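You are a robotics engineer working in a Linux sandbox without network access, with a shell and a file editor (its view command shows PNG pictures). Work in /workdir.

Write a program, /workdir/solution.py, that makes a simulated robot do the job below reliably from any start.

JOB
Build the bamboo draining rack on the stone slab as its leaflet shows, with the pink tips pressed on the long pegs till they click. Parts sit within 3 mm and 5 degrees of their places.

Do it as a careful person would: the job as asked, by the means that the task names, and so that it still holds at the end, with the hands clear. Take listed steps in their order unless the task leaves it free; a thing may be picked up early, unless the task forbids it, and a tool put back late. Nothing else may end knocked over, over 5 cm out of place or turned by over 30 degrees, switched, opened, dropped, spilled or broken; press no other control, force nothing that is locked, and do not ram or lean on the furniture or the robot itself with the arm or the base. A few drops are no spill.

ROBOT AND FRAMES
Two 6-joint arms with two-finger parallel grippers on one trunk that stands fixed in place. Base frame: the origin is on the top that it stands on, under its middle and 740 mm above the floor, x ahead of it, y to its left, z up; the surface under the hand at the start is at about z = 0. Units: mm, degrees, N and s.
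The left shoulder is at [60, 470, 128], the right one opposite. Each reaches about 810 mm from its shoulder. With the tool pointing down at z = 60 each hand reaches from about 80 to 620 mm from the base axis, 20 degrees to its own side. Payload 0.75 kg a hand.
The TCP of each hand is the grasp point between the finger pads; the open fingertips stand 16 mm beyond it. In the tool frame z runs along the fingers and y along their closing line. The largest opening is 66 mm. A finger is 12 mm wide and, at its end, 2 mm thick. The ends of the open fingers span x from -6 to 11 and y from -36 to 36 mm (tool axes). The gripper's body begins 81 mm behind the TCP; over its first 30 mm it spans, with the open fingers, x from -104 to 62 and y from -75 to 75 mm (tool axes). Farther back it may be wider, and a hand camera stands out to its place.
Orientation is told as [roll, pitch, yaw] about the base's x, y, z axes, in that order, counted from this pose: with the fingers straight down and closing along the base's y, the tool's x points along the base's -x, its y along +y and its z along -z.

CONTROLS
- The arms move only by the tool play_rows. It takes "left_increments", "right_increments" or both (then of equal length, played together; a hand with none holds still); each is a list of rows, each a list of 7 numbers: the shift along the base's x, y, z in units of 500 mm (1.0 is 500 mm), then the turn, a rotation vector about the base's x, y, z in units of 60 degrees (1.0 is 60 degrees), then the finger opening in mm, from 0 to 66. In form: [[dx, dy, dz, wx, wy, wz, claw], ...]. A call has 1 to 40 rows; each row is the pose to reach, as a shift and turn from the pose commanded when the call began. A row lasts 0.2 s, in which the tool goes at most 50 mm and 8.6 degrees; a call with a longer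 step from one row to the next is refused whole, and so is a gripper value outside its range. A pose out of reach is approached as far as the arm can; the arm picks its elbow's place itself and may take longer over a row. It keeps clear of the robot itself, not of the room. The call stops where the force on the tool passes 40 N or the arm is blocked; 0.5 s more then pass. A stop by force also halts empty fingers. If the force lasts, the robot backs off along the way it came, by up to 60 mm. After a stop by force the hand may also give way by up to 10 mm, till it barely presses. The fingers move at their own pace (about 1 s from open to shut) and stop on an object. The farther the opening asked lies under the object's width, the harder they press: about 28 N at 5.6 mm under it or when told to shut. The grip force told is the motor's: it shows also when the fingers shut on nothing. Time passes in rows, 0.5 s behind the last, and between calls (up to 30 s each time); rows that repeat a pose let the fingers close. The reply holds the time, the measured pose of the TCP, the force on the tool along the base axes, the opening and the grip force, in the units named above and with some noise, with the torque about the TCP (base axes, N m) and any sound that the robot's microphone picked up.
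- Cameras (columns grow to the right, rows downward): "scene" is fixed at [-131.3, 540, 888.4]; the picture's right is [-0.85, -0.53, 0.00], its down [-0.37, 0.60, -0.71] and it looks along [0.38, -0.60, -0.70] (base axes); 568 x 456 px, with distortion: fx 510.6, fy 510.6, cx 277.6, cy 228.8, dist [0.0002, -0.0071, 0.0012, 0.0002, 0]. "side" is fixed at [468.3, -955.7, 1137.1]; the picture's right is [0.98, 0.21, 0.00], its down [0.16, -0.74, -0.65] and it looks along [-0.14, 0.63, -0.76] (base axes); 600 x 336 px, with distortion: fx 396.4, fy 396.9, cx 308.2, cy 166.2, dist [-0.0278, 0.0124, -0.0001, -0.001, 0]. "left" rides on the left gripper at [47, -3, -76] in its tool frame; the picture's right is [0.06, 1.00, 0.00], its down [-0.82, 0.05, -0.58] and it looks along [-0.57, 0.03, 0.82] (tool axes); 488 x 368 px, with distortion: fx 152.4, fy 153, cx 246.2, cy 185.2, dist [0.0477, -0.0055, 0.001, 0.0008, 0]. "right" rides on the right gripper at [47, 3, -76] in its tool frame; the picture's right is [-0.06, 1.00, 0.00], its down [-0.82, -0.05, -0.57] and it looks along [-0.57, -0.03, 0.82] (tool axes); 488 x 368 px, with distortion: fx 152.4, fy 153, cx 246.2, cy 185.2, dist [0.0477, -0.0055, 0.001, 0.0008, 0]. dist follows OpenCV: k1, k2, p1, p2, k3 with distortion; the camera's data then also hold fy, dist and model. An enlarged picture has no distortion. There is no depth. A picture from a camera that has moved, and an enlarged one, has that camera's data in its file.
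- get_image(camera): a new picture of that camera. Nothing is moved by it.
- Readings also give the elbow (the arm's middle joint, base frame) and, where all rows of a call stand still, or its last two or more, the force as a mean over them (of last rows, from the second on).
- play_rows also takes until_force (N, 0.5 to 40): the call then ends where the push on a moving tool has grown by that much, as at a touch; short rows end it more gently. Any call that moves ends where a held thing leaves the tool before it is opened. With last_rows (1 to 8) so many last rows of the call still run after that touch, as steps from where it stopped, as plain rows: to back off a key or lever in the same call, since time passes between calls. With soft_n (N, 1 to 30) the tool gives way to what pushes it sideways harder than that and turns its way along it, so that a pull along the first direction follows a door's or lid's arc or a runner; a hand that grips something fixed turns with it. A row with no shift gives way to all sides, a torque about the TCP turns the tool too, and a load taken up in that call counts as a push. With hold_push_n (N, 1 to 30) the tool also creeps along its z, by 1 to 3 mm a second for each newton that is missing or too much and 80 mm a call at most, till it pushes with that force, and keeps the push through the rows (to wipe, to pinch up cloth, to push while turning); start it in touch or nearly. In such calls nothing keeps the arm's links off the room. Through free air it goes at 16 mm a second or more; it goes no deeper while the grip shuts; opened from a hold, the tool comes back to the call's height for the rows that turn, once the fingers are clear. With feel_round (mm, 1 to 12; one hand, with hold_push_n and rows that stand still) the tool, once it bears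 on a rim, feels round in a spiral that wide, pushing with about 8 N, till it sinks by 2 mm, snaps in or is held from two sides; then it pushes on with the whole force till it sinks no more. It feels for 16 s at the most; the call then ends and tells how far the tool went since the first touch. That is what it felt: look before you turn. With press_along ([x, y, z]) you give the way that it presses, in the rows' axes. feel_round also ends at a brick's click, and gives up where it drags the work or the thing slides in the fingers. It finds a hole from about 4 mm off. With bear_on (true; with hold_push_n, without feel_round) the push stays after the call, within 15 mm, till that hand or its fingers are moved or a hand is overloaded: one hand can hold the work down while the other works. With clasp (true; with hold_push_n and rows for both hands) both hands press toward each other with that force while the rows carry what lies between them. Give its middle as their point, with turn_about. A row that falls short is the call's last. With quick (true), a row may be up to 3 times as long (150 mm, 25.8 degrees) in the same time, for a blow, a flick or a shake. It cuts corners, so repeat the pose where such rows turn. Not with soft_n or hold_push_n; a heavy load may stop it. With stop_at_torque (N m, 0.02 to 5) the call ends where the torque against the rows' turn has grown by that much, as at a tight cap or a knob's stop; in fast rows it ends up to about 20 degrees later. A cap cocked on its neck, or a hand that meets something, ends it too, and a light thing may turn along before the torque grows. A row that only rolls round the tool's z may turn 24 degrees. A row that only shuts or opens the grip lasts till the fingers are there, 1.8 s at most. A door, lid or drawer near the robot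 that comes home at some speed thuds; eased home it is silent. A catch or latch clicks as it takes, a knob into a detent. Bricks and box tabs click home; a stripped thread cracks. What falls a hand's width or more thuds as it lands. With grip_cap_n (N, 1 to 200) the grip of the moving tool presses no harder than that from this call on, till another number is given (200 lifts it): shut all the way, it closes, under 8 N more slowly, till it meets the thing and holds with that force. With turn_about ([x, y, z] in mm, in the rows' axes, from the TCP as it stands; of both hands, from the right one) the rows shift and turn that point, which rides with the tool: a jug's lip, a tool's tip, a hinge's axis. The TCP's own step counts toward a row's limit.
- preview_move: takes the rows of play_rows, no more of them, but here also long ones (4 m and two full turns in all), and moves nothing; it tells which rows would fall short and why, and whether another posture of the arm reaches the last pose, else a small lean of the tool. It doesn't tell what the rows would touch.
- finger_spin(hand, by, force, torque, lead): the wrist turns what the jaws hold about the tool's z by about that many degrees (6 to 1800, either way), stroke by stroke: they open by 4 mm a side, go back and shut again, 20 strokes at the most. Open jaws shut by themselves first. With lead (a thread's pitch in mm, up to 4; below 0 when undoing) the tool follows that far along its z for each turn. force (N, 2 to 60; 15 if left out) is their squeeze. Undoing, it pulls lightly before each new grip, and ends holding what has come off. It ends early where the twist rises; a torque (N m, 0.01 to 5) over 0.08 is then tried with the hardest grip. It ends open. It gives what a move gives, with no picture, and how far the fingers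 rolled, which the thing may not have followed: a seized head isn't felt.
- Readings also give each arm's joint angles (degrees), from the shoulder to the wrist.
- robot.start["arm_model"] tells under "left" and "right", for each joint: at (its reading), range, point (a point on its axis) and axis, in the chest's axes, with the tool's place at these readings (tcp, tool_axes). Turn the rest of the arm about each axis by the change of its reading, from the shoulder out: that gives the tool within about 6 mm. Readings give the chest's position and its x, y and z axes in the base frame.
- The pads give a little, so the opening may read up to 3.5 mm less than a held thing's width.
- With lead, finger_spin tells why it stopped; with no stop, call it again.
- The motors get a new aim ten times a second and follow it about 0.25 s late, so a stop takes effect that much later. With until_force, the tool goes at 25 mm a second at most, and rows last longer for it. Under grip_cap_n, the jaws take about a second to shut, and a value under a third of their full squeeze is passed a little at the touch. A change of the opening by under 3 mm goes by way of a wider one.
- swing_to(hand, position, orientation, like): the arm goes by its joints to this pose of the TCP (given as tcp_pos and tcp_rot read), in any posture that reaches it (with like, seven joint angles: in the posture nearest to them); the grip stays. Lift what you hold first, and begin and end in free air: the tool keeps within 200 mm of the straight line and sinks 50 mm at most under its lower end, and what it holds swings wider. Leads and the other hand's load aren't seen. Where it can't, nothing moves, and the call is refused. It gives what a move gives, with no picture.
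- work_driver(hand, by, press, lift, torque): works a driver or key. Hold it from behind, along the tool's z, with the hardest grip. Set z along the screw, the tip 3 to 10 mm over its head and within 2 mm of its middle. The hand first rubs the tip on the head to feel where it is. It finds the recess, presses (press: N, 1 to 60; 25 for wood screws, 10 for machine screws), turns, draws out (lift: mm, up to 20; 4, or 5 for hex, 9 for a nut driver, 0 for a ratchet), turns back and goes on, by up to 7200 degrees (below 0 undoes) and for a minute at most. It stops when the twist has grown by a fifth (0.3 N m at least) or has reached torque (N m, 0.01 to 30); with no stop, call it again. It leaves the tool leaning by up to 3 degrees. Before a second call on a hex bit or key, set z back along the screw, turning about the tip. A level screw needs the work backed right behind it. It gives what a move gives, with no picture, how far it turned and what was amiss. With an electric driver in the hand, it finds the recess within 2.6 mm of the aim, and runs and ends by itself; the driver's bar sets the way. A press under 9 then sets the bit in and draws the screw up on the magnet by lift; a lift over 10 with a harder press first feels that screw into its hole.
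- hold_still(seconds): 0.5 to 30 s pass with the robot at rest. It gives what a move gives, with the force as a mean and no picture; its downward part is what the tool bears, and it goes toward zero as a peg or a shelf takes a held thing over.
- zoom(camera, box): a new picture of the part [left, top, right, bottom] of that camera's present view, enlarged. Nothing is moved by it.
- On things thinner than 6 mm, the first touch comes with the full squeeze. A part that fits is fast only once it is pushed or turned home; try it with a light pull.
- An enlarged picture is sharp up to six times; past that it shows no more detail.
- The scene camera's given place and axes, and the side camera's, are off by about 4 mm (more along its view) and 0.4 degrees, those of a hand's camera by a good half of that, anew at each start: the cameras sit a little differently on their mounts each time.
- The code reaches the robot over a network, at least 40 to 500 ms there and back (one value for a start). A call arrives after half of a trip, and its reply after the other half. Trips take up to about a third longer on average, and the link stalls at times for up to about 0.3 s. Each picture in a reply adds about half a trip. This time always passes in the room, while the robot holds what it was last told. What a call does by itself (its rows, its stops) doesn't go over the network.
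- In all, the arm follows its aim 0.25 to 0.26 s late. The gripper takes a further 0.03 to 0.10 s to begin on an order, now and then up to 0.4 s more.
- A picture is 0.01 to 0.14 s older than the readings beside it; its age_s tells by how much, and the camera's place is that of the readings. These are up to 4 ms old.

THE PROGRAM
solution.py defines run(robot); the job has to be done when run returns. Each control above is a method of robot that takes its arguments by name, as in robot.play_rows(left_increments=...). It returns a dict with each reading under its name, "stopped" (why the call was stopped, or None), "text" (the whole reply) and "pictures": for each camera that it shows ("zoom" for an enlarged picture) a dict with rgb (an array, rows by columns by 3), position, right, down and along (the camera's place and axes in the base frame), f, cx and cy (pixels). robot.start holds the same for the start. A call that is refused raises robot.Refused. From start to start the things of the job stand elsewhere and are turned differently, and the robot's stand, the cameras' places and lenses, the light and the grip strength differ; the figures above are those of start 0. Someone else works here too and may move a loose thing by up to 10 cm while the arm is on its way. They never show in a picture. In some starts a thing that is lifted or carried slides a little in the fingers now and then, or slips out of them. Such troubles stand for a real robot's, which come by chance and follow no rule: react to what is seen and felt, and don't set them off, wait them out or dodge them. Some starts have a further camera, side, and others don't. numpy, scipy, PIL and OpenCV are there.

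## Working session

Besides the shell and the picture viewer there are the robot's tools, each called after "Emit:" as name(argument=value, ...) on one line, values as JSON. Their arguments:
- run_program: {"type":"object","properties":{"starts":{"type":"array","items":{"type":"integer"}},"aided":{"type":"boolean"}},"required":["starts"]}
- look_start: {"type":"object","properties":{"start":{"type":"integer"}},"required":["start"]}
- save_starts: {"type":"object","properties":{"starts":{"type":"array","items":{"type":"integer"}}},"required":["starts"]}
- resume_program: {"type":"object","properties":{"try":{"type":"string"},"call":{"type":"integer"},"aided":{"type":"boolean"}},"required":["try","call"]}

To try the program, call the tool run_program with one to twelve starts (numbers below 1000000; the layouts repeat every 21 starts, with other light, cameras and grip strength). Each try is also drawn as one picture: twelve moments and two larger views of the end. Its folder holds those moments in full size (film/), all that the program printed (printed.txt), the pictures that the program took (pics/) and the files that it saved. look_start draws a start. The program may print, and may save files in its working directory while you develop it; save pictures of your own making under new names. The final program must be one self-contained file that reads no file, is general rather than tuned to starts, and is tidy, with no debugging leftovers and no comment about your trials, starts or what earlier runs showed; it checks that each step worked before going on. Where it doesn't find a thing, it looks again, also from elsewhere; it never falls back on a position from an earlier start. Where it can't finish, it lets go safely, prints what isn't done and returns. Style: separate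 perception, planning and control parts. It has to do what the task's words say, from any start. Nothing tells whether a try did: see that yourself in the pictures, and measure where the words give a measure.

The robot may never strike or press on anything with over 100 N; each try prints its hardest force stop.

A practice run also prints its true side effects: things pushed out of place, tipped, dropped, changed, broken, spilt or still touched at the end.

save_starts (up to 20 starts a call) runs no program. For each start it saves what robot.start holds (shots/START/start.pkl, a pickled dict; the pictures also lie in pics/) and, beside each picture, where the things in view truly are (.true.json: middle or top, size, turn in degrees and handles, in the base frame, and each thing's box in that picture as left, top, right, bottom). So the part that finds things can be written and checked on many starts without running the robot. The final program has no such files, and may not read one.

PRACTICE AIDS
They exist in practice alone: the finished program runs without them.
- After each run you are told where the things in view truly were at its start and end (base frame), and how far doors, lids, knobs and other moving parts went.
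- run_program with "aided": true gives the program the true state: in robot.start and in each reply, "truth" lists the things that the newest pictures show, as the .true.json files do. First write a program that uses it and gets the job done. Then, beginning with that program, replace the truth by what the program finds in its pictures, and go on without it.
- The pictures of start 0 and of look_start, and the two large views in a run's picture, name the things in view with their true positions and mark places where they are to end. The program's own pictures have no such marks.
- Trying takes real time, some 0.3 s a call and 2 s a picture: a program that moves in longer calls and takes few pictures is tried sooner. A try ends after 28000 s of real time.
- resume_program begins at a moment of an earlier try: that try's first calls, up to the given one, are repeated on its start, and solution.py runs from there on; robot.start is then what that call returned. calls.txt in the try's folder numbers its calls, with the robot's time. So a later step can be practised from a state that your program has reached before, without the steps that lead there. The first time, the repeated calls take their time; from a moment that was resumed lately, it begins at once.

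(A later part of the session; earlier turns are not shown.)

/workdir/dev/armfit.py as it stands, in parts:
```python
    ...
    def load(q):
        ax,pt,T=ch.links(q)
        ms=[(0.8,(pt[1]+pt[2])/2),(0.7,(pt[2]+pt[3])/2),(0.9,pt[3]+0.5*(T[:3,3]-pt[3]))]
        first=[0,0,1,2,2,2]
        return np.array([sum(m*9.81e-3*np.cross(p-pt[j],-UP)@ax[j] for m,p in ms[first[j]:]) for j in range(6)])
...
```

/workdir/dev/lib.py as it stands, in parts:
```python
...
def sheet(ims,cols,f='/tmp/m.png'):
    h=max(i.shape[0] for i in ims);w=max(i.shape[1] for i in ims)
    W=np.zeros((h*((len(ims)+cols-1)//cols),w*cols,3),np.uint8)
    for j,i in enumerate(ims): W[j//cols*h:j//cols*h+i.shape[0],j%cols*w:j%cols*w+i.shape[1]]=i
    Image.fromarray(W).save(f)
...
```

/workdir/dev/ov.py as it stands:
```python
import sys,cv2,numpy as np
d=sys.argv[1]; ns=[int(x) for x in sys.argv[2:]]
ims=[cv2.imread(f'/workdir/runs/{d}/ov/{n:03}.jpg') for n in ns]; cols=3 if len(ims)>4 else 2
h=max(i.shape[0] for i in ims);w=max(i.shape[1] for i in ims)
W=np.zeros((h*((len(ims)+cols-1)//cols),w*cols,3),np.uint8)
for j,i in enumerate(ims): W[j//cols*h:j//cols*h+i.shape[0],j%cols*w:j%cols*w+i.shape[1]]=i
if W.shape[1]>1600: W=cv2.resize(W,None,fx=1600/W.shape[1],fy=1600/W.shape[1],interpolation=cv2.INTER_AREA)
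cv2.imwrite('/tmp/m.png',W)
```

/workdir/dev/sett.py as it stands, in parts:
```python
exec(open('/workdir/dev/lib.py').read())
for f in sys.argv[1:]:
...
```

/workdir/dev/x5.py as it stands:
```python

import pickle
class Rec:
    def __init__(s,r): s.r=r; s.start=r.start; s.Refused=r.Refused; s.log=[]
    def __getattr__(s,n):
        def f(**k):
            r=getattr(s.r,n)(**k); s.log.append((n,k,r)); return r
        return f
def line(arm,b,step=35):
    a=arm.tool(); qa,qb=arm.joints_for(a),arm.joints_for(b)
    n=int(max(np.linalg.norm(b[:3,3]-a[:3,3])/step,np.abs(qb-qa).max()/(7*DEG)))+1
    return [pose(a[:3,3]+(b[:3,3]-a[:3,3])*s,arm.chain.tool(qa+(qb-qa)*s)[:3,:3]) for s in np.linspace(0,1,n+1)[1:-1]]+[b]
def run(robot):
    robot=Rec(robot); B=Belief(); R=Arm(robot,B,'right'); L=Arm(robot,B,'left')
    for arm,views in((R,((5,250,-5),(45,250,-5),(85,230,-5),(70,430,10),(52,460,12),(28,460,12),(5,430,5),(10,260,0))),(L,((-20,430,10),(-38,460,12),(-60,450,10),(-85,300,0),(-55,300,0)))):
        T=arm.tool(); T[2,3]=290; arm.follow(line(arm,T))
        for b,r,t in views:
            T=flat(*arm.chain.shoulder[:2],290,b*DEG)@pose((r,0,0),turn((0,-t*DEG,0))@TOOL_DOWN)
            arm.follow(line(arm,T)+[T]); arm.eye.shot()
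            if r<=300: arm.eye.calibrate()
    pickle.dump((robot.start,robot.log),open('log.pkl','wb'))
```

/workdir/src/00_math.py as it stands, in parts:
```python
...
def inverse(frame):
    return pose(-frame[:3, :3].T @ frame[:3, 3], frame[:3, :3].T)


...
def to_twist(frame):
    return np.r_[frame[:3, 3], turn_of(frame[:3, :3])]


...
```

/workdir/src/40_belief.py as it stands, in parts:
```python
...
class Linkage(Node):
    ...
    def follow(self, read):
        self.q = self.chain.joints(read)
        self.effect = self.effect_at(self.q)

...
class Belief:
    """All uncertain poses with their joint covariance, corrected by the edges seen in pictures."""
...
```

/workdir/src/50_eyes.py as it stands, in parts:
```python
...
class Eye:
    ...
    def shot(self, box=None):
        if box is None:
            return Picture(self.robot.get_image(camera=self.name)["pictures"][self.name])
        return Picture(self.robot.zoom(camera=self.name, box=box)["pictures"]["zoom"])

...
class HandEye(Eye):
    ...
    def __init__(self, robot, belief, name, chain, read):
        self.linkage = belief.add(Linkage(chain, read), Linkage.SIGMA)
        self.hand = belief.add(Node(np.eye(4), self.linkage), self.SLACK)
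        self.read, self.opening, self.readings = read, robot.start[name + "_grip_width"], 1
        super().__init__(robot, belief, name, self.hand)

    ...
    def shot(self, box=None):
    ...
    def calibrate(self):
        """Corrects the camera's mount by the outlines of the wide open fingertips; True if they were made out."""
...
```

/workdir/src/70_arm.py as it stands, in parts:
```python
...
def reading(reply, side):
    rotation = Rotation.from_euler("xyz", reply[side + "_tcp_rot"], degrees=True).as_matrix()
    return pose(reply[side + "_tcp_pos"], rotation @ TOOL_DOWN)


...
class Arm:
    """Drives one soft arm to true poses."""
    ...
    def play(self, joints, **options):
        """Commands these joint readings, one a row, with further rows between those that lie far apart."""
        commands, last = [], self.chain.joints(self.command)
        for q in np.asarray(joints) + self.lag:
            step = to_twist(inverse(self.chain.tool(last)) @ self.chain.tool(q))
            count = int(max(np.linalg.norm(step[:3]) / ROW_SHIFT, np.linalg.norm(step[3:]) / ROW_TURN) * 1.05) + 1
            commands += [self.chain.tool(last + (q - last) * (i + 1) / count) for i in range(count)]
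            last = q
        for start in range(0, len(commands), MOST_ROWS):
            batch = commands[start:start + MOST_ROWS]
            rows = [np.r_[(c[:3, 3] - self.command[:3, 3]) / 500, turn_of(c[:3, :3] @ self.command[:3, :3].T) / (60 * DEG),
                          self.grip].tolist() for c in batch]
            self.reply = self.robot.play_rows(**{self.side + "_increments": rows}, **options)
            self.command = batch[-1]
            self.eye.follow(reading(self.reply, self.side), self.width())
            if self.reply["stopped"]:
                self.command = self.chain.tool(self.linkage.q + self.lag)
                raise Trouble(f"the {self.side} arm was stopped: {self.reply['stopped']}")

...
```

```bash
cd /workdir
cat >> dev/lib.py <<'E'
def survey_log(k): return pickle.load(open(f'/workdir/runs/{"011" if k<10 else "012"}_start{k}/log.pkl','rb'))
class Replay:
    def __init__(s,start,log): s.start=start; s.log=log; s.i=0
    def next(s): s.i+=1; return s.log[s.i-1][2]
    def get_image(s,**k): return s.next()
    def zoom(s,**k): return s.next()
def replay(k,each):
    S,log=survey_log(k); rob=Replay(S,log); B=Belief(); arms={s:Arm(rob,B,s) for s in('right','left')}; cal=[]
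    while rob.i<len(log):
        n,kw,r=log[rob.i]
        if n=='play_rows':
            side=list(kw)[0].split('_')[0]; rob.i+=1; arms[side].eye.follow(reading(r,side),r[side+'_grip_width'])
        elif n=='zoom': cal.append(arms[kw['camera']].eye.calibrate())
        else: a=arms[kw['camera']]; each(B,a,a.eye.shot())
    return B,arms,cal
E
cat > /tmp/a.py <<'E'
exec(open('/workdir/dev/lib.py').read())
for k in range(20):
    ims=[]
    B,arms,cal=replay(k,lambda B,a,p:ims.append(p.rgb[:230]))
    print(k,''.join('.x'[not c] for c in cal),*[to_twist(inverse(a.eye.told)@a.eye.node.value)[:3] for a in arms.values()])
    if k==9: sheet(ims[:12],3)
E
python3 /tmp/a.py
```

```text
0 ....x. [ 0.21 -1.56 -2.42] [ 2.14 -0.05  0.14]
1 ....x. [0.23 0.6  0.29] [ 2.   -0.79  5.05]
2 ....x. [-0.63  1.46  0.6 ] [-0.75 -0.14 -1.23]
3 xx..x. [1.75 0.28 1.32] [-0.09 -0.55 -1.23]
4 ....x. [-1.45 -0.85  4.29] [-1.22 -0.85 -4.22]
5 x..... [ 0.41  1.31 -3.03] [ 0.88 -0.9   3.26]
6 ....x. [ 1.52 -1.3   1.24] [-1.35  0.71 -1.89]
7 ....x. [-2.05 -2.37  1.1 ] [-1.87 -1.83  0.19]
8 ....x. [-1.7   0.88 -3.01] [-0.13  0.13 -1.51]
9 ...... [-1.53 -1.58  1.46] [ 0.72 -1.   -1.77]
10 ..x.x. [-2.51 -0.3   1.04] [-0.79 -2.49 -7.29]
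11 ....x. [ 0.58  2.23 -0.46] [-1.36  3.7  -0.13]
12 ....x. [ 0.74 -0.11 -0.77] [ 0.58 -0.43 -3.03]
13 ....x. [ 0.79 -0.96  3.85] [ 1.83 -0.49 -0.7 ]
14 ...... [-2.16 -0.12 -0.56] [ 0.53  1.9  -4.88]
15 ...... [ 1.1  -1.52  0.02] [1.04 0.74 2.12]
16 ....x. [-1.23  1.01 -3.85] [ 0.54  0.7  -2.23]
17 ....x. [ 1.76 -0.94 -1.59] [-1.44  1.22  0.48]
18 ...... [-1.58  0.52 -0.64] [1.66 1.15 1.46]
19 x...x. [-0.26  0.01  1.22] [-0.9   0.1   6.22]
```

View /tmp/m.png

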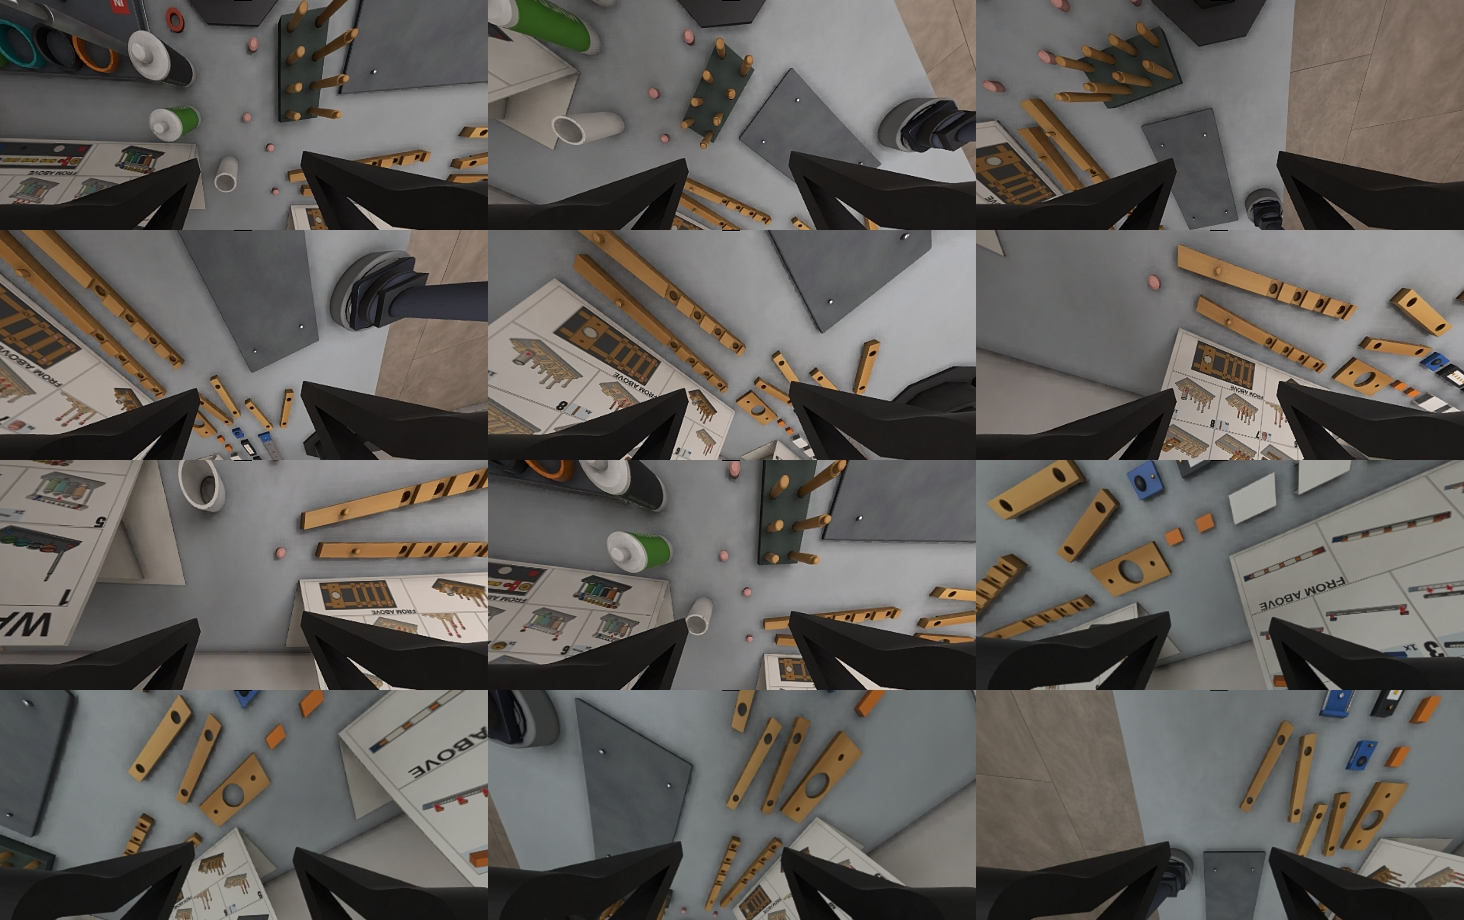

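```bash
cd /workdir; ls; ls src dev runs; wc -l src/*.py dev/*.py
```

```text
__pycache__
dev
pics
runs
shots
solution.py
src
start0
dev:
P.json
armfit.py
base.py
cal.py
dbg.py
e1.py
e2.py
e3.py
e4.py
errs.py
fing.py
geo.py
geofit.py
lib.py
mk.sh
mont.py
ov.py
pshapes.py
rect.py
sett.py
stiff.py
x1.py
x2.py
x3.py
x4.py
x5.py

runs:
002_start0
003_start0
004_start12
004_start13
004_start17
005_start0
005_start13
005_start16
006_start12
007_start0
007_start13
007_start5
008_start13
008_start5
009_start5
010_start13
010_start5
011_start0
011_start1
011_start2
011_start3
011_start4
011_start5
011_start6
011_start7
011_start8
011_start9
012_start10
012_start11
012_start12
012_start13
012_start14
012_start15
012_start16
012_start17
012_start18
012_start19

src:
00_math.py
10_shapes.py
20_edges.py
30_chain.py
40_belief.py
50_eyes.py
70_arm.py
   87 src/00_math.py
  236 src/10_shapes.py
  167 src/20_edges.py
   66 src/30_chain.py
  239 src/40_belief.py
  132 src/50_eyes.py
   80 src/70_arm.py
   33 dev/armfit.py
   44 dev/base.py
   29 dev/cal.py
   34 dev/dbg.py
   21 dev/e1.py
   19 dev/e2.py
   26 dev/e3.py
   10 dev/e4.py
   28 dev/errs.py
   59 dev/fing.py
   61 dev/geo.py
   60 dev/geofit.py
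   66 dev/lib.py
   15 dev/mont.py
    8 dev/ov.py
   47 dev/pshapes.py
   25 dev/rect.py
    7 dev/sett.py
   18 dev/stiff.py
   33 dev/x1.py
   19 dev/x2.py
   62 dev/x3.py
   20 dev/x4.py
   21 dev/x5.py
 1772 total
```

```bash
cd /workdir; cat src/00_math.py src/10_shapes.py src/20_edges.py src/30_chain.py
```

```text
"""Builds the bamboo draining rack on its slab with two soft arms and their hand cameras.

Perception fits edge models of the parts to the pictures and keeps all poses, with each arm's
calibration, in one Kalman filter. Planning picks clear, reachable grasps. Control closes the
loop over the joints' friction and feels the parts home. Units are mm, radians and N.
"""
import cv2
import numpy as np
from scipy.spatial.transform import Rotation

cv2.setNumThreads(1)

DEG = np.pi / 180
UP = np.array([0.0, 0.0, 1.0])
TOOL_DOWN = np.diag([-1.0, 1.0, -1.0])


# ======================================================================== poses

def unit(v):
    return v / np.maximum(np.linalg.norm(v, axis=-1, keepdims=True), 1e-9)


def wrap(angle):
    return (angle + np.pi) % (2 * np.pi) - np.pi


def skew(v):
    return np.array([[0, -v[2], v[1]], [v[2], 0, -v[0]], [-v[1], v[0], 0]])


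def turn(rotvec):
    return cv2.Rodrigues(np.asarray(rotvec, float).reshape(3, 1))[0]


def turn_of(matrix):
    return Rotation.from_matrix(matrix).as_rotvec()


def pose(position=(0, 0, 0), rotation=None):
    result = np.eye(4)
    result[:3, 3] = position
    if rotation is not None:
        result[:3, :3] = rotation
    return result


def flat(x, y, z=0.0, yaw=0.0):
    return pose((x, y, z), turn(UP * yaw))


def yaw_of(frame):
    return np.arctan2(frame[1, 0], frame[0, 0])


def tilt_of(frame):
    return np.arccos(np.clip(frame[2, 2], -1, 1))


def inverse(frame):
    return pose(-frame[:3, :3].T @ frame[:3, 3], frame[:3, :3].T)


def from_twist(twist):
    return pose(twist[:3], turn(twist[3:]))


def to_twist(frame):
    return np.r_[frame[:3, 3], turn_of(frame[:3, :3])]


def carry(frame, points):
    return np.asarray(points, float) @ frame[:3, :3].T + frame[:3, 3]


def adjoint(frame):
    """Maps a small motion in the frame's own axes to one about the base's origin."""
    result = np.zeros((6, 6))
    result[:3, :3] = result[3:, 3:] = frame[:3, :3]
    result[:3, 3:] = skew(frame[:3, 3]) @ frame[:3, :3]
    return result


def spread(shift, angle):
    """Six standard deviations from those of the shift (mm) and of the turn (degrees)."""
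    return np.r_[np.broadcast_to(shift, 3), np.broadcast_to(angle, 3) * DEG]


# ======================================================================== perception: shapes

def tone(rgb):
    """Brightness and two hues on a log scale, so that exposure and colour cast only shift them."""
    logs = np.log(np.asarray(rgb, np.float32) + 10)
    return logs @ np.array([[1 / 6, 1, -0.7], [1 / 6, 0, 1.4], [1 / 6, -1, -0.7]], np.float32)


TABLE, STONE, BAMBOO, PINK, WHITE, GREEN, STEEL = range(7)
TONES = tone([(150, 152, 155), (88, 90, 94), (205, 152, 85), (210, 145, 140), (215, 212, 208),
              (58, 68, 64), (150, 150, 150)])


class Shape:
    """A rigid part as boxes and upright cones, with points along the edges that it can show."""

    STEP = 1.5

    def __init__(self, material):
        self.material = material
        self.boxes, self.cones, self.holes, self.rows = [], [], [], []

    def add_box(self, low, high):
        self.boxes.append((low, high))

    def add_point(self, corner, along, face, other, fillet):
        """A point of the edge, rounded by the fillet, between two faces with the given normals."""
        face, other = np.array(face, float), np.array(other, float)
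        self.rows.append(np.r_[corner - fillet * (face + other) / (1 + face @ other), along, face, other, fillet, 0])

    def add_line(self, start, end, face, other, fillet, margin=1.0):
        start, end = np.array(start, float), np.array(end, float)
        along = unit(end - start)
        for s in np.arange(margin + self.STEP / 2, np.linalg.norm(end - start) - margin, self.STEP):
            self.add_point(start + s * along, along, face, other, fillet)

    def add_ring(self, x, y, z, radius, face=(0, 1), other=(0, 1), fillet=0.0):
        """A circular edge; the normals of its faces are given as (outward, upward)."""
        count = int(max(12, 2 * np.pi * radius / self.STEP))
        for angle in np.arange(count) * 2 * np.pi / count:
            out = np.array([np.cos(angle), np.sin(angle), 0])
            self.add_point(out * radius + (x, y, z), np.cross(UP, out), out * face[0] + UP * face[1],
                           out * other[0] + UP * other[1], fillet)

    def add_hole(self, x, y, z, radius, through=1e4):
        self.holes.append((x, y, z, radius, through))
        self.add_ring(x, y, z, radius)

    def add_turned(self, x, y, profile, material=None):
        """A turned solid from its profile of (radius, height, fillet), bottom first."""
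        normals = [(0, -1)]
        for (r0, z0, f0), (r1, z1, f1) in zip(profile, profile[1:]):
            normals.append(unit(np.array([z1 - z0, r0 - r1], float)))
            if z1 > z0:
                self.cones.append((x, y, r0, z0, r1, z1, self.material if material is None else material))
            if z1 > z0 and r0 == r1:
                for z in np.arange(z0 + f0 + self.STEP / 2, z1 - f1, self.STEP):
                    self.rows += [np.r_[x, y, z, UP, np.zeros(6), r0, side] for side in (-1, 1)]
        for (radius, z, fillet), face, other in zip(profile, normals, normals[1:] + [(0, 1)]):
            self.add_ring(x, y, z, radius, face, other, fillet)

    def add_prism(self, outline, half_width, fillet):
        """The edges of an anticlockwise outline in x and z, drawn out along y."""
        corners = np.array([(x, 0, z) for x, z in outline], float)
        across = np.array([0.0, 1.0, 0.0])
        for before, here, after in zip(np.roll(corners, 1, 0), corners, np.roll(corners, -1, 0)):
            face, last = unit(np.cross(across, after - here)), unit(np.cross(across, here - before))
            for side in (-across, across):
                self.add_line(here + side * half_width, after + side * half_width, face, side, fillet)
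            if last @ (after - here) < 0:
                self.add_line(here - across * half_width, here + across * half_width, face, last, fillet)

    def add_block(self, half_length, half_width, height, fillet):
        self.add_box((-half_length, -half_width, 0), (half_length, half_width, height))
        self.add_prism([(-half_length, 0), (half_length, 0), (half_length, height), (-half_length, height)],
                       half_width, fillet)

    def finish(self):
        self.rows = np.array(self.rows)
        self.rank = (np.arange(len(self.rows)) * 0.381966) % 1
        self.fillet = np.where(self.rows[:, 13] == 0, self.rows[:, 12], 0)
        self.boxes = np.array(self.boxes, float).reshape(-1, 2, 3)
        corners = [c for box in self.boxes for c in box]
        for x, y, r0, z0, r1, z1, _ in self.cones:
            corners += [(x - max(r0, r1), y - max(r0, r1), z0), (x + max(r0, r1), y + max(r0, r1), z1)]
        self.low, self.high = np.min(corners, 0), np.max(corners, 0)
        self.middle = (self.low + self.high) / 2
        return self

    def edges(self, eye):
        """Edge points and their tangents as seen from the eye, all in the part's own frame."""
        centre, along, face, other = (self.rows[:, i:i + 3] for i in (0, 3, 6, 9))
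        radius, side = self.rows[:, 12:13], self.rows[:, 13:14]
        sight = eye - centre
        normal, outward = unit(np.cross(along, sight)), unit(face + other)
        normal *= np.where(side != 0, side, np.sign(np.sum(normal * outward, 1, keepdims=True)))
        both = (np.sum(face * sight, 1) > 0) & (np.sum(other * sight, 1) > 0)
        normal[both] = outward[both]
        return centre + radius * normal, along

    @staticmethod
    def enter(low, high, eye, rays):
        """Which rays meet a box, at what distance and through the face of which axis."""
        a, b = (low - eye) / rays, (high - eye) / rays
        near, far = np.minimum(a, b), np.maximum(a, b)
        first = np.maximum(np.maximum(near[:, 0], near[:, 1]), near[:, 2])
        last = np.minimum(np.minimum(far[:, 0], far[:, 1]), far[:, 2])
        return (first < last) & (last > 0), first, near

    def cast(self, eye, rays):
        """For each ray: distance to the first hit, the normal there and the material."""
        depth = np.full(len(rays), np.inf)
        normal = np.zeros((len(rays), 3))
        material = np.full(len(rays), self.material)
        for low, high in self.boxes:
            meets, first, near = self.enter(low, high, eye, rays)
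            hit = np.flatnonzero(meets & (first < depth))
            depth[hit], normal[hit] = first[hit], -np.eye(3)[near[hit].argmax(1)] * np.sign(rays[hit])
        for x, y, r0, z0, r1, z1, stuff in self.cones:
            origin = eye - (x, y, z0)
            slope = (r1 - r0) / (z1 - z0)
            base = r0 + slope * origin[2]
            a = rays[:, 0] ** 2 + rays[:, 1] ** 2 - (slope * rays[:, 2]) ** 2
            b = rays[:, :2] @ origin[:2] - base * slope * rays[:, 2]
            square = b * b - a * (origin[:2] @ origin[:2] - base * base)
            wall = (-b - np.sqrt(np.abs(square))) / np.where(np.abs(a) < 1e-12, 1e-12, a)
            height = origin[2] + wall * rays[:, 2]
            hit = (square > 0) & (height > 0) & (height < z1 - z0) & (wall > 0) & (wall < depth)
            outward = unit(origin[:2] + wall[hit, None] * rays[hit, :2])
            depth[hit], material[hit] = wall[hit], stuff
            normal[hit] = unit(np.c_[outward, np.full(len(outward), -slope)])
            for level, radius, sign in ((z1 - z0, r1, 1), (0, r0, -1)):
                lid = (level - origin[2]) / rays[:, 2]
                inside = np.sum((origin[:2] + lid[:, None] * rays[:, :2]) ** 2, 1) < radius ** 2
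                hit = inside & (lid > 0) & (lid < depth)
                depth[hit], normal[hit], material[hit] = lid[hit], UP * sign, stuff
        hit = np.flatnonzero(np.isfinite(depth))
        points = eye + depth[hit, None] * rays[hit]
        for x, y, z, radius, through in self.holes:
            inside = (np.hypot(points[:, 0] - x, points[:, 1] - y) < radius) & (np.abs(points[:, 2] - z) < 0.1)
            normal[hit[inside]] = -UP
            leave = points[inside] - rays[hit[inside]] / rays[hit[inside], 2:] * through
            depth[hit[inside][np.hypot(leave[:, 0] - x, leave[:, 1] - y) < radius]] = np.inf
        return depth, normal, material


SLAB_TOP, PIN_HEIGHT, PIN_X, GAUGE = 14.0, 8.0, 112.5, 50.0
RAIL_HEIGHT, NOTCH_FLOOR, NOTCHES, DOWEL_X, DOWEL_HEIGHT = 24.0, 16.0, (-135.0, -90.0, -45.0, 0.0), 95.0, 13.0
BAR_HEIGHT, BAR_LAP, PLATE_HEIGHT = 20.0, 6.0, 14.0
LONG_PEG, SHORT_PEG, SPIGOT = 125.0, 80.0, 10.0
HOLDER_TOP, HOLDER_FLOOR, HOLDER_PITCH, HOLDER_ROWS = 26.0, 6.0, 41.0, 22.0
TIP_RADIUS, TIP_HEIGHT = 8.5, 18.5
CUP_RADIUS, CUP_HEIGHT = 21.7, 105.0
EASED = 0.6


def slab_shape():
    shape = Shape(STONE)
    shape.add_box((-160, -80, 4), (160, 80, SLAB_TOP))
    for s in (-1, 1):
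        shape.add_line((-160, s * 80, SLAB_TOP), (160, s * 80, SLAB_TOP), UP, (0, s, 0), 2.5, 6)
        shape.add_line((s * 160, -80, SLAB_TOP), (s * 160, 80, SLAB_TOP), UP, (s, 0, 0), 2.5, 6)
        for x in (-PIN_X, PIN_X):
            shape.add_turned(x, s * GAUGE, [(3, SLAB_TOP, 0), (3, SLAB_TOP + PIN_HEIGHT, 1)], STEEL)
    return shape.finish()


def rail_shape():
    shape = Shape(BAMBOO)
    outline, ends = [(-155, 0), (155, 0), (155, RAIL_HEIGHT)], [155]
    for x in NOTCHES[::-1]:
        high, low = x + 10.35, x - 10.35
        outline += [(high, RAIL_HEIGHT), (high, NOTCH_FLOOR), (low, NOTCH_FLOOR), (low, RAIL_HEIGHT)]
        ends += [high, low]
        shape.add_hole(x, 0, NOTCH_FLOOR, 6.5)
    shape.add_prism(outline + [(-155, RAIL_HEIGHT)], 11, EASED)
    shape.add_box((-155, -11, 0), (155, 11, NOTCH_FLOOR))
    for high, low in np.reshape(ends + [-155], (-1, 2)):
        shape.add_box((low, -11, 0), (high, 11, RAIL_HEIGHT))
    shape.add_turned(DOWEL_X, 0, [(4, RAIL_HEIGHT, 0), (4, RAIL_HEIGHT + DOWEL_HEIGHT, 1.2)])
    return shape.finish()


def bar_shape():
    shape = Shape(BAMBOO)
    outline = [(72, 0), (72, BAR_HEIGHT), (-72, BAR_HEIGHT), (-72, 0)]
    for x in (-GAUGE, GAUGE):
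        outline += [(x - 11.5, 0), (x - 11.5, BAR_LAP), (x + 11.5, BAR_LAP), (x + 11.5, 0)]
        shape.add_hole(x, 0, BAR_HEIGHT, 6.5, BAR_HEIGHT - BAR_LAP)
    shape.add_prism(outline, 10, EASED)
    shape.add_box((-72, -10, BAR_LAP), (72, 10, BAR_HEIGHT))
    for low, high in ((-72, -GAUGE - 11.5), (11.5 - GAUGE, GAUGE - 11.5), (GAUGE + 11.5, 72)):
        shape.add_box((low, -10, 0), (high, 10, BAR_LAP))
    return shape.finish()


def plate_shape():
    shape = Shape(BAMBOO)
    shape.add_block(72, 29, PLATE_HEIGHT, EASED)
    for x, radius in ((-GAUGE, 4.6), (0, 22.4), (GAUGE, 4.6)):
        shape.add_hole(x, 0, PLATE_HEIGHT, radius, PLATE_HEIGHT)
    return shape.finish()


def peg_shape(length):
    shape = Shape(BAMBOO)
    neck = length - SPIGOT
    top = [(6, neck, 1.0), (4, neck, 0), (4, length, 1.2)] if length == LONG_PEG else [(6, length, 1.8)]
    shape.add_turned(0, 0, [(6, 0, 1.8)] + top)
    return shape.finish()


def holder_shape():
    shape = Shape(GREEN)
    shape.add_block(75.5, 37, HOLDER_TOP, 0.0)
    return shape.finish()


def tip_shape():
    shape = Shape(PINK)
    shape.add_turned(0, 0, [(TIP_RADIUS, 0, 0.5), (TIP_RADIUS, TIP_HEIGHT - 4, 0.5), (4.5, TIP_HEIGHT, 0.5)])
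    return shape.finish()


def cup_shape():
    shape = Shape(WHITE)
    shape.add_turned(0, 0, [(CUP_RADIUS, 0, 2), (CUP_RADIUS, CUP_HEIGHT, 0.6)])
    shape.add_hole(0, 0, CUP_HEIGHT, 18)
    return shape.finish()


SHAPES = {"slab": slab_shape(), "rail": rail_shape(), "bar": bar_shape(), "plate": plate_shape(),
          "long peg": peg_shape(LONG_PEG), "short peg": peg_shape(SHORT_PEG), "holder": holder_shape(),
          "tip": tip_shape(), "cup": cup_shape()}


# ======================================================================== perception: pictures

STEP_KINDS = unit(np.array([(1, 0, 0), (0.05, 0.97, 0.25), (0, 0.8, -0.6)], np.float32))
STEP_FLOORS = (0.016, 0.07, 0.045)


class Picture:
    """One picture with its lens and with the camera's pose as the robot tells it."""

    def __init__(self, data):
        self.rgb = np.ascontiguousarray(data["rgb"])
        self.size = np.array(self.rgb.shape[1::-1])
        self.focal = np.array([data["f"], data.get("fy", data["f"])])
        self.centre = np.array([data["cx"], data["cy"]])
        self.dist = np.array(data.get("dist", np.zeros(5)), float)
        axes = np.array([data["right"], data["down"], data["along"]], float).T
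        self.told = pose(data["position"], Rotation.from_matrix(axes).as_matrix())
        self.smooth = cv2.GaussianBlur(self.rgb.astype(np.float32), (0, 0), 0.7)
        self.tones = tone(self.smooth)
        self.hidden = np.zeros(self.rgb.shape[:2], np.uint8)
        self.maps = {}

    def project(self, points):
        """Pixels of points given in the camera's axes; those far outside the view stay outside."""
        ratio = points[..., :2] / np.maximum(points[..., 2:], 1e-3)
        x, y = ratio[..., 0], ratio[..., 1]
        k1, k2, p1, p2 = self.dist[:4]
        r2 = np.minimum(x * x + y * y, 5.0)
        gain, xy = 1 + k1 * r2 + k2 * r2 * r2, np.clip(x * y, -5, 5)
        bent = np.stack([x * gain + 2 * p1 * xy + p2 * (r2 + 2 * np.minimum(x * x, 5)),
                         y * gain + 2 * p2 * xy + p1 * (r2 + 2 * np.minimum(y * y, 5))], -1)
        return bent * self.focal + self.centre

    def rays(self, pixels):
        matrix = np.array([[self.focal[0], 0, self.centre[0]], [0, self.focal[1], self.centre[1]], [0, 0, 1]])
        ratio = cv2.undistortPoints(np.reshape(pixels, (-1, 1, 2)).astype(float), matrix, self.dist)[:, 0]
        return unit(np.c_[ratio, np.ones(len(ratio))])

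    def slopes(self, points):
        """Pixels, and how they move with the points (n by 2 by 3)."""
        pixels = self.project(points)
        return pixels, np.stack([(self.project(points + step) - pixels) / 0.01 for step in np.eye(3) * 0.01], -1)

    def shows(self, pixels, border=2):
        inside = np.all((pixels >= border) & (pixels <= self.size - 1 - border), -1)
        index = np.clip(np.rint(pixels), 0, self.size - 1).astype(int)
        return inside & (self.hidden[index[..., 1], index[..., 0]] == 0)

    def distances(self, hue, heading):
        """Pixels to the nearest step of one kind of tone that rises toward one of twelve headings."""
        if hue not in self.maps:
            level = self.tones @ STEP_KINDS[hue]
            rise = [cv2.Sobel(level, cv2.CV_32F, dx, 1 - dx) / 8 for dx in (1, 0)]
            size = np.hypot(*rise)
            ridge = size >= 0.75 * cv2.dilate(size, np.ones((3, 3), np.uint8))
            self.maps[hue] = np.where((size > STEP_FLOORS[hue]) & ridge, np.arctan2(rise[1], rise[0]), 99)
        if (hue, heading) not in self.maps:
            angle = self.maps[hue]
            step = (angle < 9) & (np.cos(angle - np.float32(heading * 30 * DEG)) > np.cos(27 * DEG))
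            self.maps[hue, heading] = cv2.distanceTransform((~step).astype(np.uint8), cv2.DIST_L2, 3)
        return self.maps[hue, heading]

    @staticmethod
    def sample(image, pixels):
        return cv2.remap(image, pixels.astype(np.float32), None, cv2.INTER_LINEAR, borderMode=cv2.BORDER_REPLICATE)


def trace(placed, eye, rays):
    """Casts rays into a list of (shape, pose): distance, index of the thing hit, material and expected tone."""
    depth = np.where(rays[:, 2] < -1e-6, -eye[2] / np.minimum(rays[:, 2], -1e-6), 1e5) + 5
    owner, material, upness = np.full(len(rays), -1), np.full(len(rays), TABLE), np.ones(len(rays))
    for index, (shape, frame) in enumerate(placed):
        origin, local = carry(inverse(frame), eye), rays @ frame[:3, :3] + 1e-12
        near = np.flatnonzero(shape.enter(shape.low, shape.high, origin, local)[0])
        if len(near):
            far, normal, stuff = shape.cast(origin, local[near])
            first = far < depth[near]
            hit = near[first]
            depth[hit], owner[hit], material[hit] = far[first], index, stuff[first]
            upness[hit] = normal[first] @ frame[2, :3]
    tones = TONES[material].copy()
    tones[:, 0] += 0.22 * (upness - 1)
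    return depth, owner, material, tones


class Edges:
    """The edge points that a picture should show of some things, with the change of tone across each."""

    def __init__(self, picture, camera, placed, wanted, spacing=5.0):
        self.picture = picture
        to_camera, eye = inverse(camera), camera[:3, 3]
        parts = [np.zeros((0, 10))]
        for index in wanted:
            shape, frame = placed[index]
            local, along = shape.edges(carry(inverse(frame), eye))
            seen, tangent = carry(to_camera @ frame, local), along @ (to_camera @ frame)[:3, :3].T
            pixels = picture.project(seen)
            step = picture.project(seen + tangent * shape.STEP) - pixels
            share = np.linalg.norm(step, axis=1) / spacing
            keep = picture.shows(pixels, 3) & (seen[:, 2] > 20) & (shape.rank < share)
            length = shape.STEP / np.clip(share, 0.01, 1)
            parts.append(np.c_[np.full(len(local), index), seen, pixels, unit(step), shape.fillet, length][keep])
        rows = np.vstack(parts)
        owner, seen, tangent, fillet = rows[:, 0].astype(int), rows[:, 1:4], rows[:, 6:8], rows[:, 8]
        normal, slopes = np.c_[-tangent[:, 1], tangent[:, 0]], picture.slopes(seen)[1]
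        across = np.einsum("ni,nij->nj", normal, slopes)
        scale, distance = np.linalg.norm(across, axis=1), np.linalg.norm(seen, axis=1)
        gap = np.maximum(0.6, 1.1 / scale) + 0.42 * fillet
        aside = gap[:, None] * unit(across)
        rays = unit(np.vstack([seen - aside, seen + aside])) @ camera[:3, :3].T
        depth, hit, material, tones = (a.reshape(2, len(rows), *a.shape[1:]) for a in trace(placed, eye, rays))
        clear, own = depth > distance - 1 - 2 * gap, (hit == owner) & (depth < distance + 25)
        change = tones[1] - tones[0]
        contrast = np.linalg.norm(change, axis=1)
        outline = material[0] != material[1]
        keep = (np.any(clear, 0) & np.any(own, 0) & np.all(clear | own, 0) & (contrast > 0.12)
                & (outline | np.isin(material[0], (BAMBOO, WHITE, PINK))) & np.all(material != STEEL, 0))
        self.owner, self.pixels, self.scale = owner[keep], rows[keep, 4:6], scale[keep]
        self.normal, self.tangent = normal[keep], tangent[keep]
        self.contrast, self.change = contrast[keep], unit(change[keep])
        self.points = carry(camera, seen[keep])
        self.slopes = slopes[keep] @ camera[:3, :3].T
        self.noise = np.hypot(0.3, scale * (0.12 + fillet * np.where(outline, 0.08, 0.3)))[keep]
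        self.share = np.minimum(rows[keep, 9] / 8, 1)

    def __len__(self):
        return len(self.owner)

    def motion(self):
        """How each point's pixel moves with a small motion of its thing (n by 2 by 6)."""
        return np.concatenate([self.slopes, np.cross(self.points[:, None], self.slopes)], 2)

    def nearness(self, rows, pixels, width):
        """How well trial pixels (trials by points by 2) of the given points lie on steps of their kind."""
        likeness = self.change[rows] @ STEP_KINDS.T
        hue = np.argmax(np.abs(likeness) * (1, 1.3, 1.2), 1)
        rise = self.normal[rows] * np.sign(likeness[np.arange(len(hue)), hue])[:, None]
        heading = np.rint(np.arctan2(rise[:, 1], rise[:, 0]) / (30 * DEG)).astype(int) % 12
        x, y = (np.clip(pixels[..., i] + 0.5, 0, self.picture.size[i] - 1).astype(int) for i in (0, 1))
        far = np.empty(x.shape, np.float32)
        for kind in set(zip(hue, heading)):
            same = (hue == kind[0]) & (heading == kind[1])
            far[:, same] = self.picture.distances(*kind)[y[:, same], x[:, same]]
        shown = (self.picture.hidden[y, x] == 0) & (x > 0) & (y > 0)
        shown &= (x < self.picture.size[0] - 1) & (y < self.picture.size[1] - 1)
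        return np.where(shown, 1 / (1 + (np.minimum(far, 999) / width) ** 2), 0.3)

    def search(self, reach):
        """Looks across each point for steps of the expected kind: their offsets and strengths, best four."""
        offsets = np.arange(-reach - 2, reach + 2.1, 0.5)
        line = self.pixels[:, None] + offsets[:, None] * self.normal[:, None]
        tones, colours = (sum(Picture.sample(image, line + s * self.tangent[:, None]) for s in (-1.2, 0, 1.2)) / 3
                          for image in (self.picture.tones, self.picture.smooth))
        level = np.einsum("nkc,nc->nk", tones, self.change)
        strength = (level[:, 6:] - level[:, :-6]) / self.contrast[:, None]
        peak = (strength[:, 1:-1] >= strength[:, :-2]) & (strength[:, 1:-1] > strength[:, 2:])
        strength = np.where(peak & self.picture.shows(line[:, 4:-4]), strength[:, 1:-1], 0)
        best = np.argsort(-strength, 1)[:, :4]
        row, at = np.arange(len(self))[:, None], best + 4
        step = colours[row, at + 4] - colours[row, at - 4]
        window = np.einsum("nmkc,nmc->nmk", colours[row[..., None], at[..., None] + np.arange(-4, 5)], step)
        rise = np.maximum(np.diff(window, axis=-1), 0) ** 2 + 1e-9
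        fine = (rise * np.arange(-3.5, 4)).sum(-1) / rise.sum(-1)
        strength = strength[row, best]
        return offsets[at] + 0.5 * fine, np.where(strength > 0.22, np.minimum(strength, 0.8), 0)


# ======================================================================== kinematics

class Chain:
    """One arm as waist, shoulder, elbow and a three-joint wrist, sized from the robot's arm model."""

    END = turn((0, -np.pi / 2, 0)) @ TOOL_DOWN

    def __init__(self, model, chest):
        joints = [i for i, (low, high) in enumerate(model["range"]) if high > low]
        points = np.array(model["point"], float)[joints] + chest
        tool = pose(np.array(model["tcp"]) + chest, Rotation.from_matrix(np.array(model["tool_axes"]).T).as_matrix())
        self.shoulder = points[1]
        self.upper, self.fore = np.linalg.norm(points[2] - points[1]), np.linalg.norm(points[4] - points[2])
        self.hand = np.linalg.norm(tool[:3, 3] - points[4])
        here = self.joints(tool)
        signs = np.sign(np.sum(self.twists(here)[3:].T * np.array(model["axis"])[joints], 1))
        travel = (np.array(model["range"])[joints] - np.array(model["at"])[joints, None]) * DEG
        self.limits = np.sort(here[:, None] + signs[:, None] * travel, 1)

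    def stretch(self, tool):
        """Distance of the wrist from the shoulder, as a share of the straight arm."""
        return np.linalg.norm(tool[:3, 3] - self.hand * tool[:3, 2] - self.shoulder) / (self.upper + self.fore)

    def joints(self, tool):
        """Elbow-up joint angles for a pose; beyond reach, those of the straight arm."""
        wrist = tool[:3, 3] - self.hand * tool[:3, 2] - self.shoulder
        waist, span = np.arctan2(wrist[1], wrist[0]), np.linalg.norm(wrist)
        bend = np.arccos(np.clip((span ** 2 - self.upper ** 2 - self.fore ** 2) / (2 * self.upper * self.fore), -1, 1))
        dip = -np.arcsin(wrist[2] / span) - np.arctan2(self.fore * np.sin(bend), self.upper + self.fore * np.cos(bend))
        m = (turn(UP * waist) @ turn((0, dip + bend, 0))).T @ tool[:3, :3] @ self.END.T
        return np.array([waist, dip, bend, np.arctan2(m[1, 0], -m[2, 0]), np.arccos(np.clip(m[0, 0], -1, 1)),
                         np.arctan2(m[0, 1], m[0, 2])])

    def links(self, q):
        """The six joint axes, a point on each, and the tool's pose."""
        waist = turn(UP * q[0])
        upper = waist @ turn((0, q[1], 0))
        fore = upper @ turn((0, q[2], 0))
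        rolled = fore @ turn((q[3], 0, 0))
        bent = rolled @ turn((0, q[4], 0))
        elbow = self.shoulder + self.upper * upper[:, 0]
        wrist = elbow + self.fore * fore[:, 0]
        axes = np.array([UP, waist[:, 1], waist[:, 1], fore[:, 0], rolled[:, 1], bent[:, 0]])
        points = np.array([self.shoulder, self.shoulder, elbow, wrist, wrist, wrist])
        return axes, points, pose(wrist + self.hand * bent[:, 0], bent @ turn((q[5], 0, 0)) @ self.END)

    def tool(self, q):
        return self.links(q)[2]

    def twists(self, q):
        """The tool's motion about the base's origin for each joint, as columns."""
        axes, points, _ = self.links(q)
        return np.c_[np.cross(points, axes), axes].T

    def weights(self, q):
        """The torque (N m) that the links' rough weights put on each joint."""
        axes, points, tool = self.links(q)
        middles = (points[1:4] + np.vstack([points[2:4], tool[:3, 3]])) / 2
        moments = np.cross(middles - points[:, None], -UP) * np.array([0.008, 0.007, 0.009])[:, None]
        beyond = np.arange(3) >= np.array([0, 0, 1, 2, 2, 2])[:, None]
        return np.einsum("jl,jlc,jc->j", beyond, moments, axes)

    def margin(self, q):
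        return np.min(np.minimum(q - self.limits[:, 0], self.limits[:, 1] - q))
```

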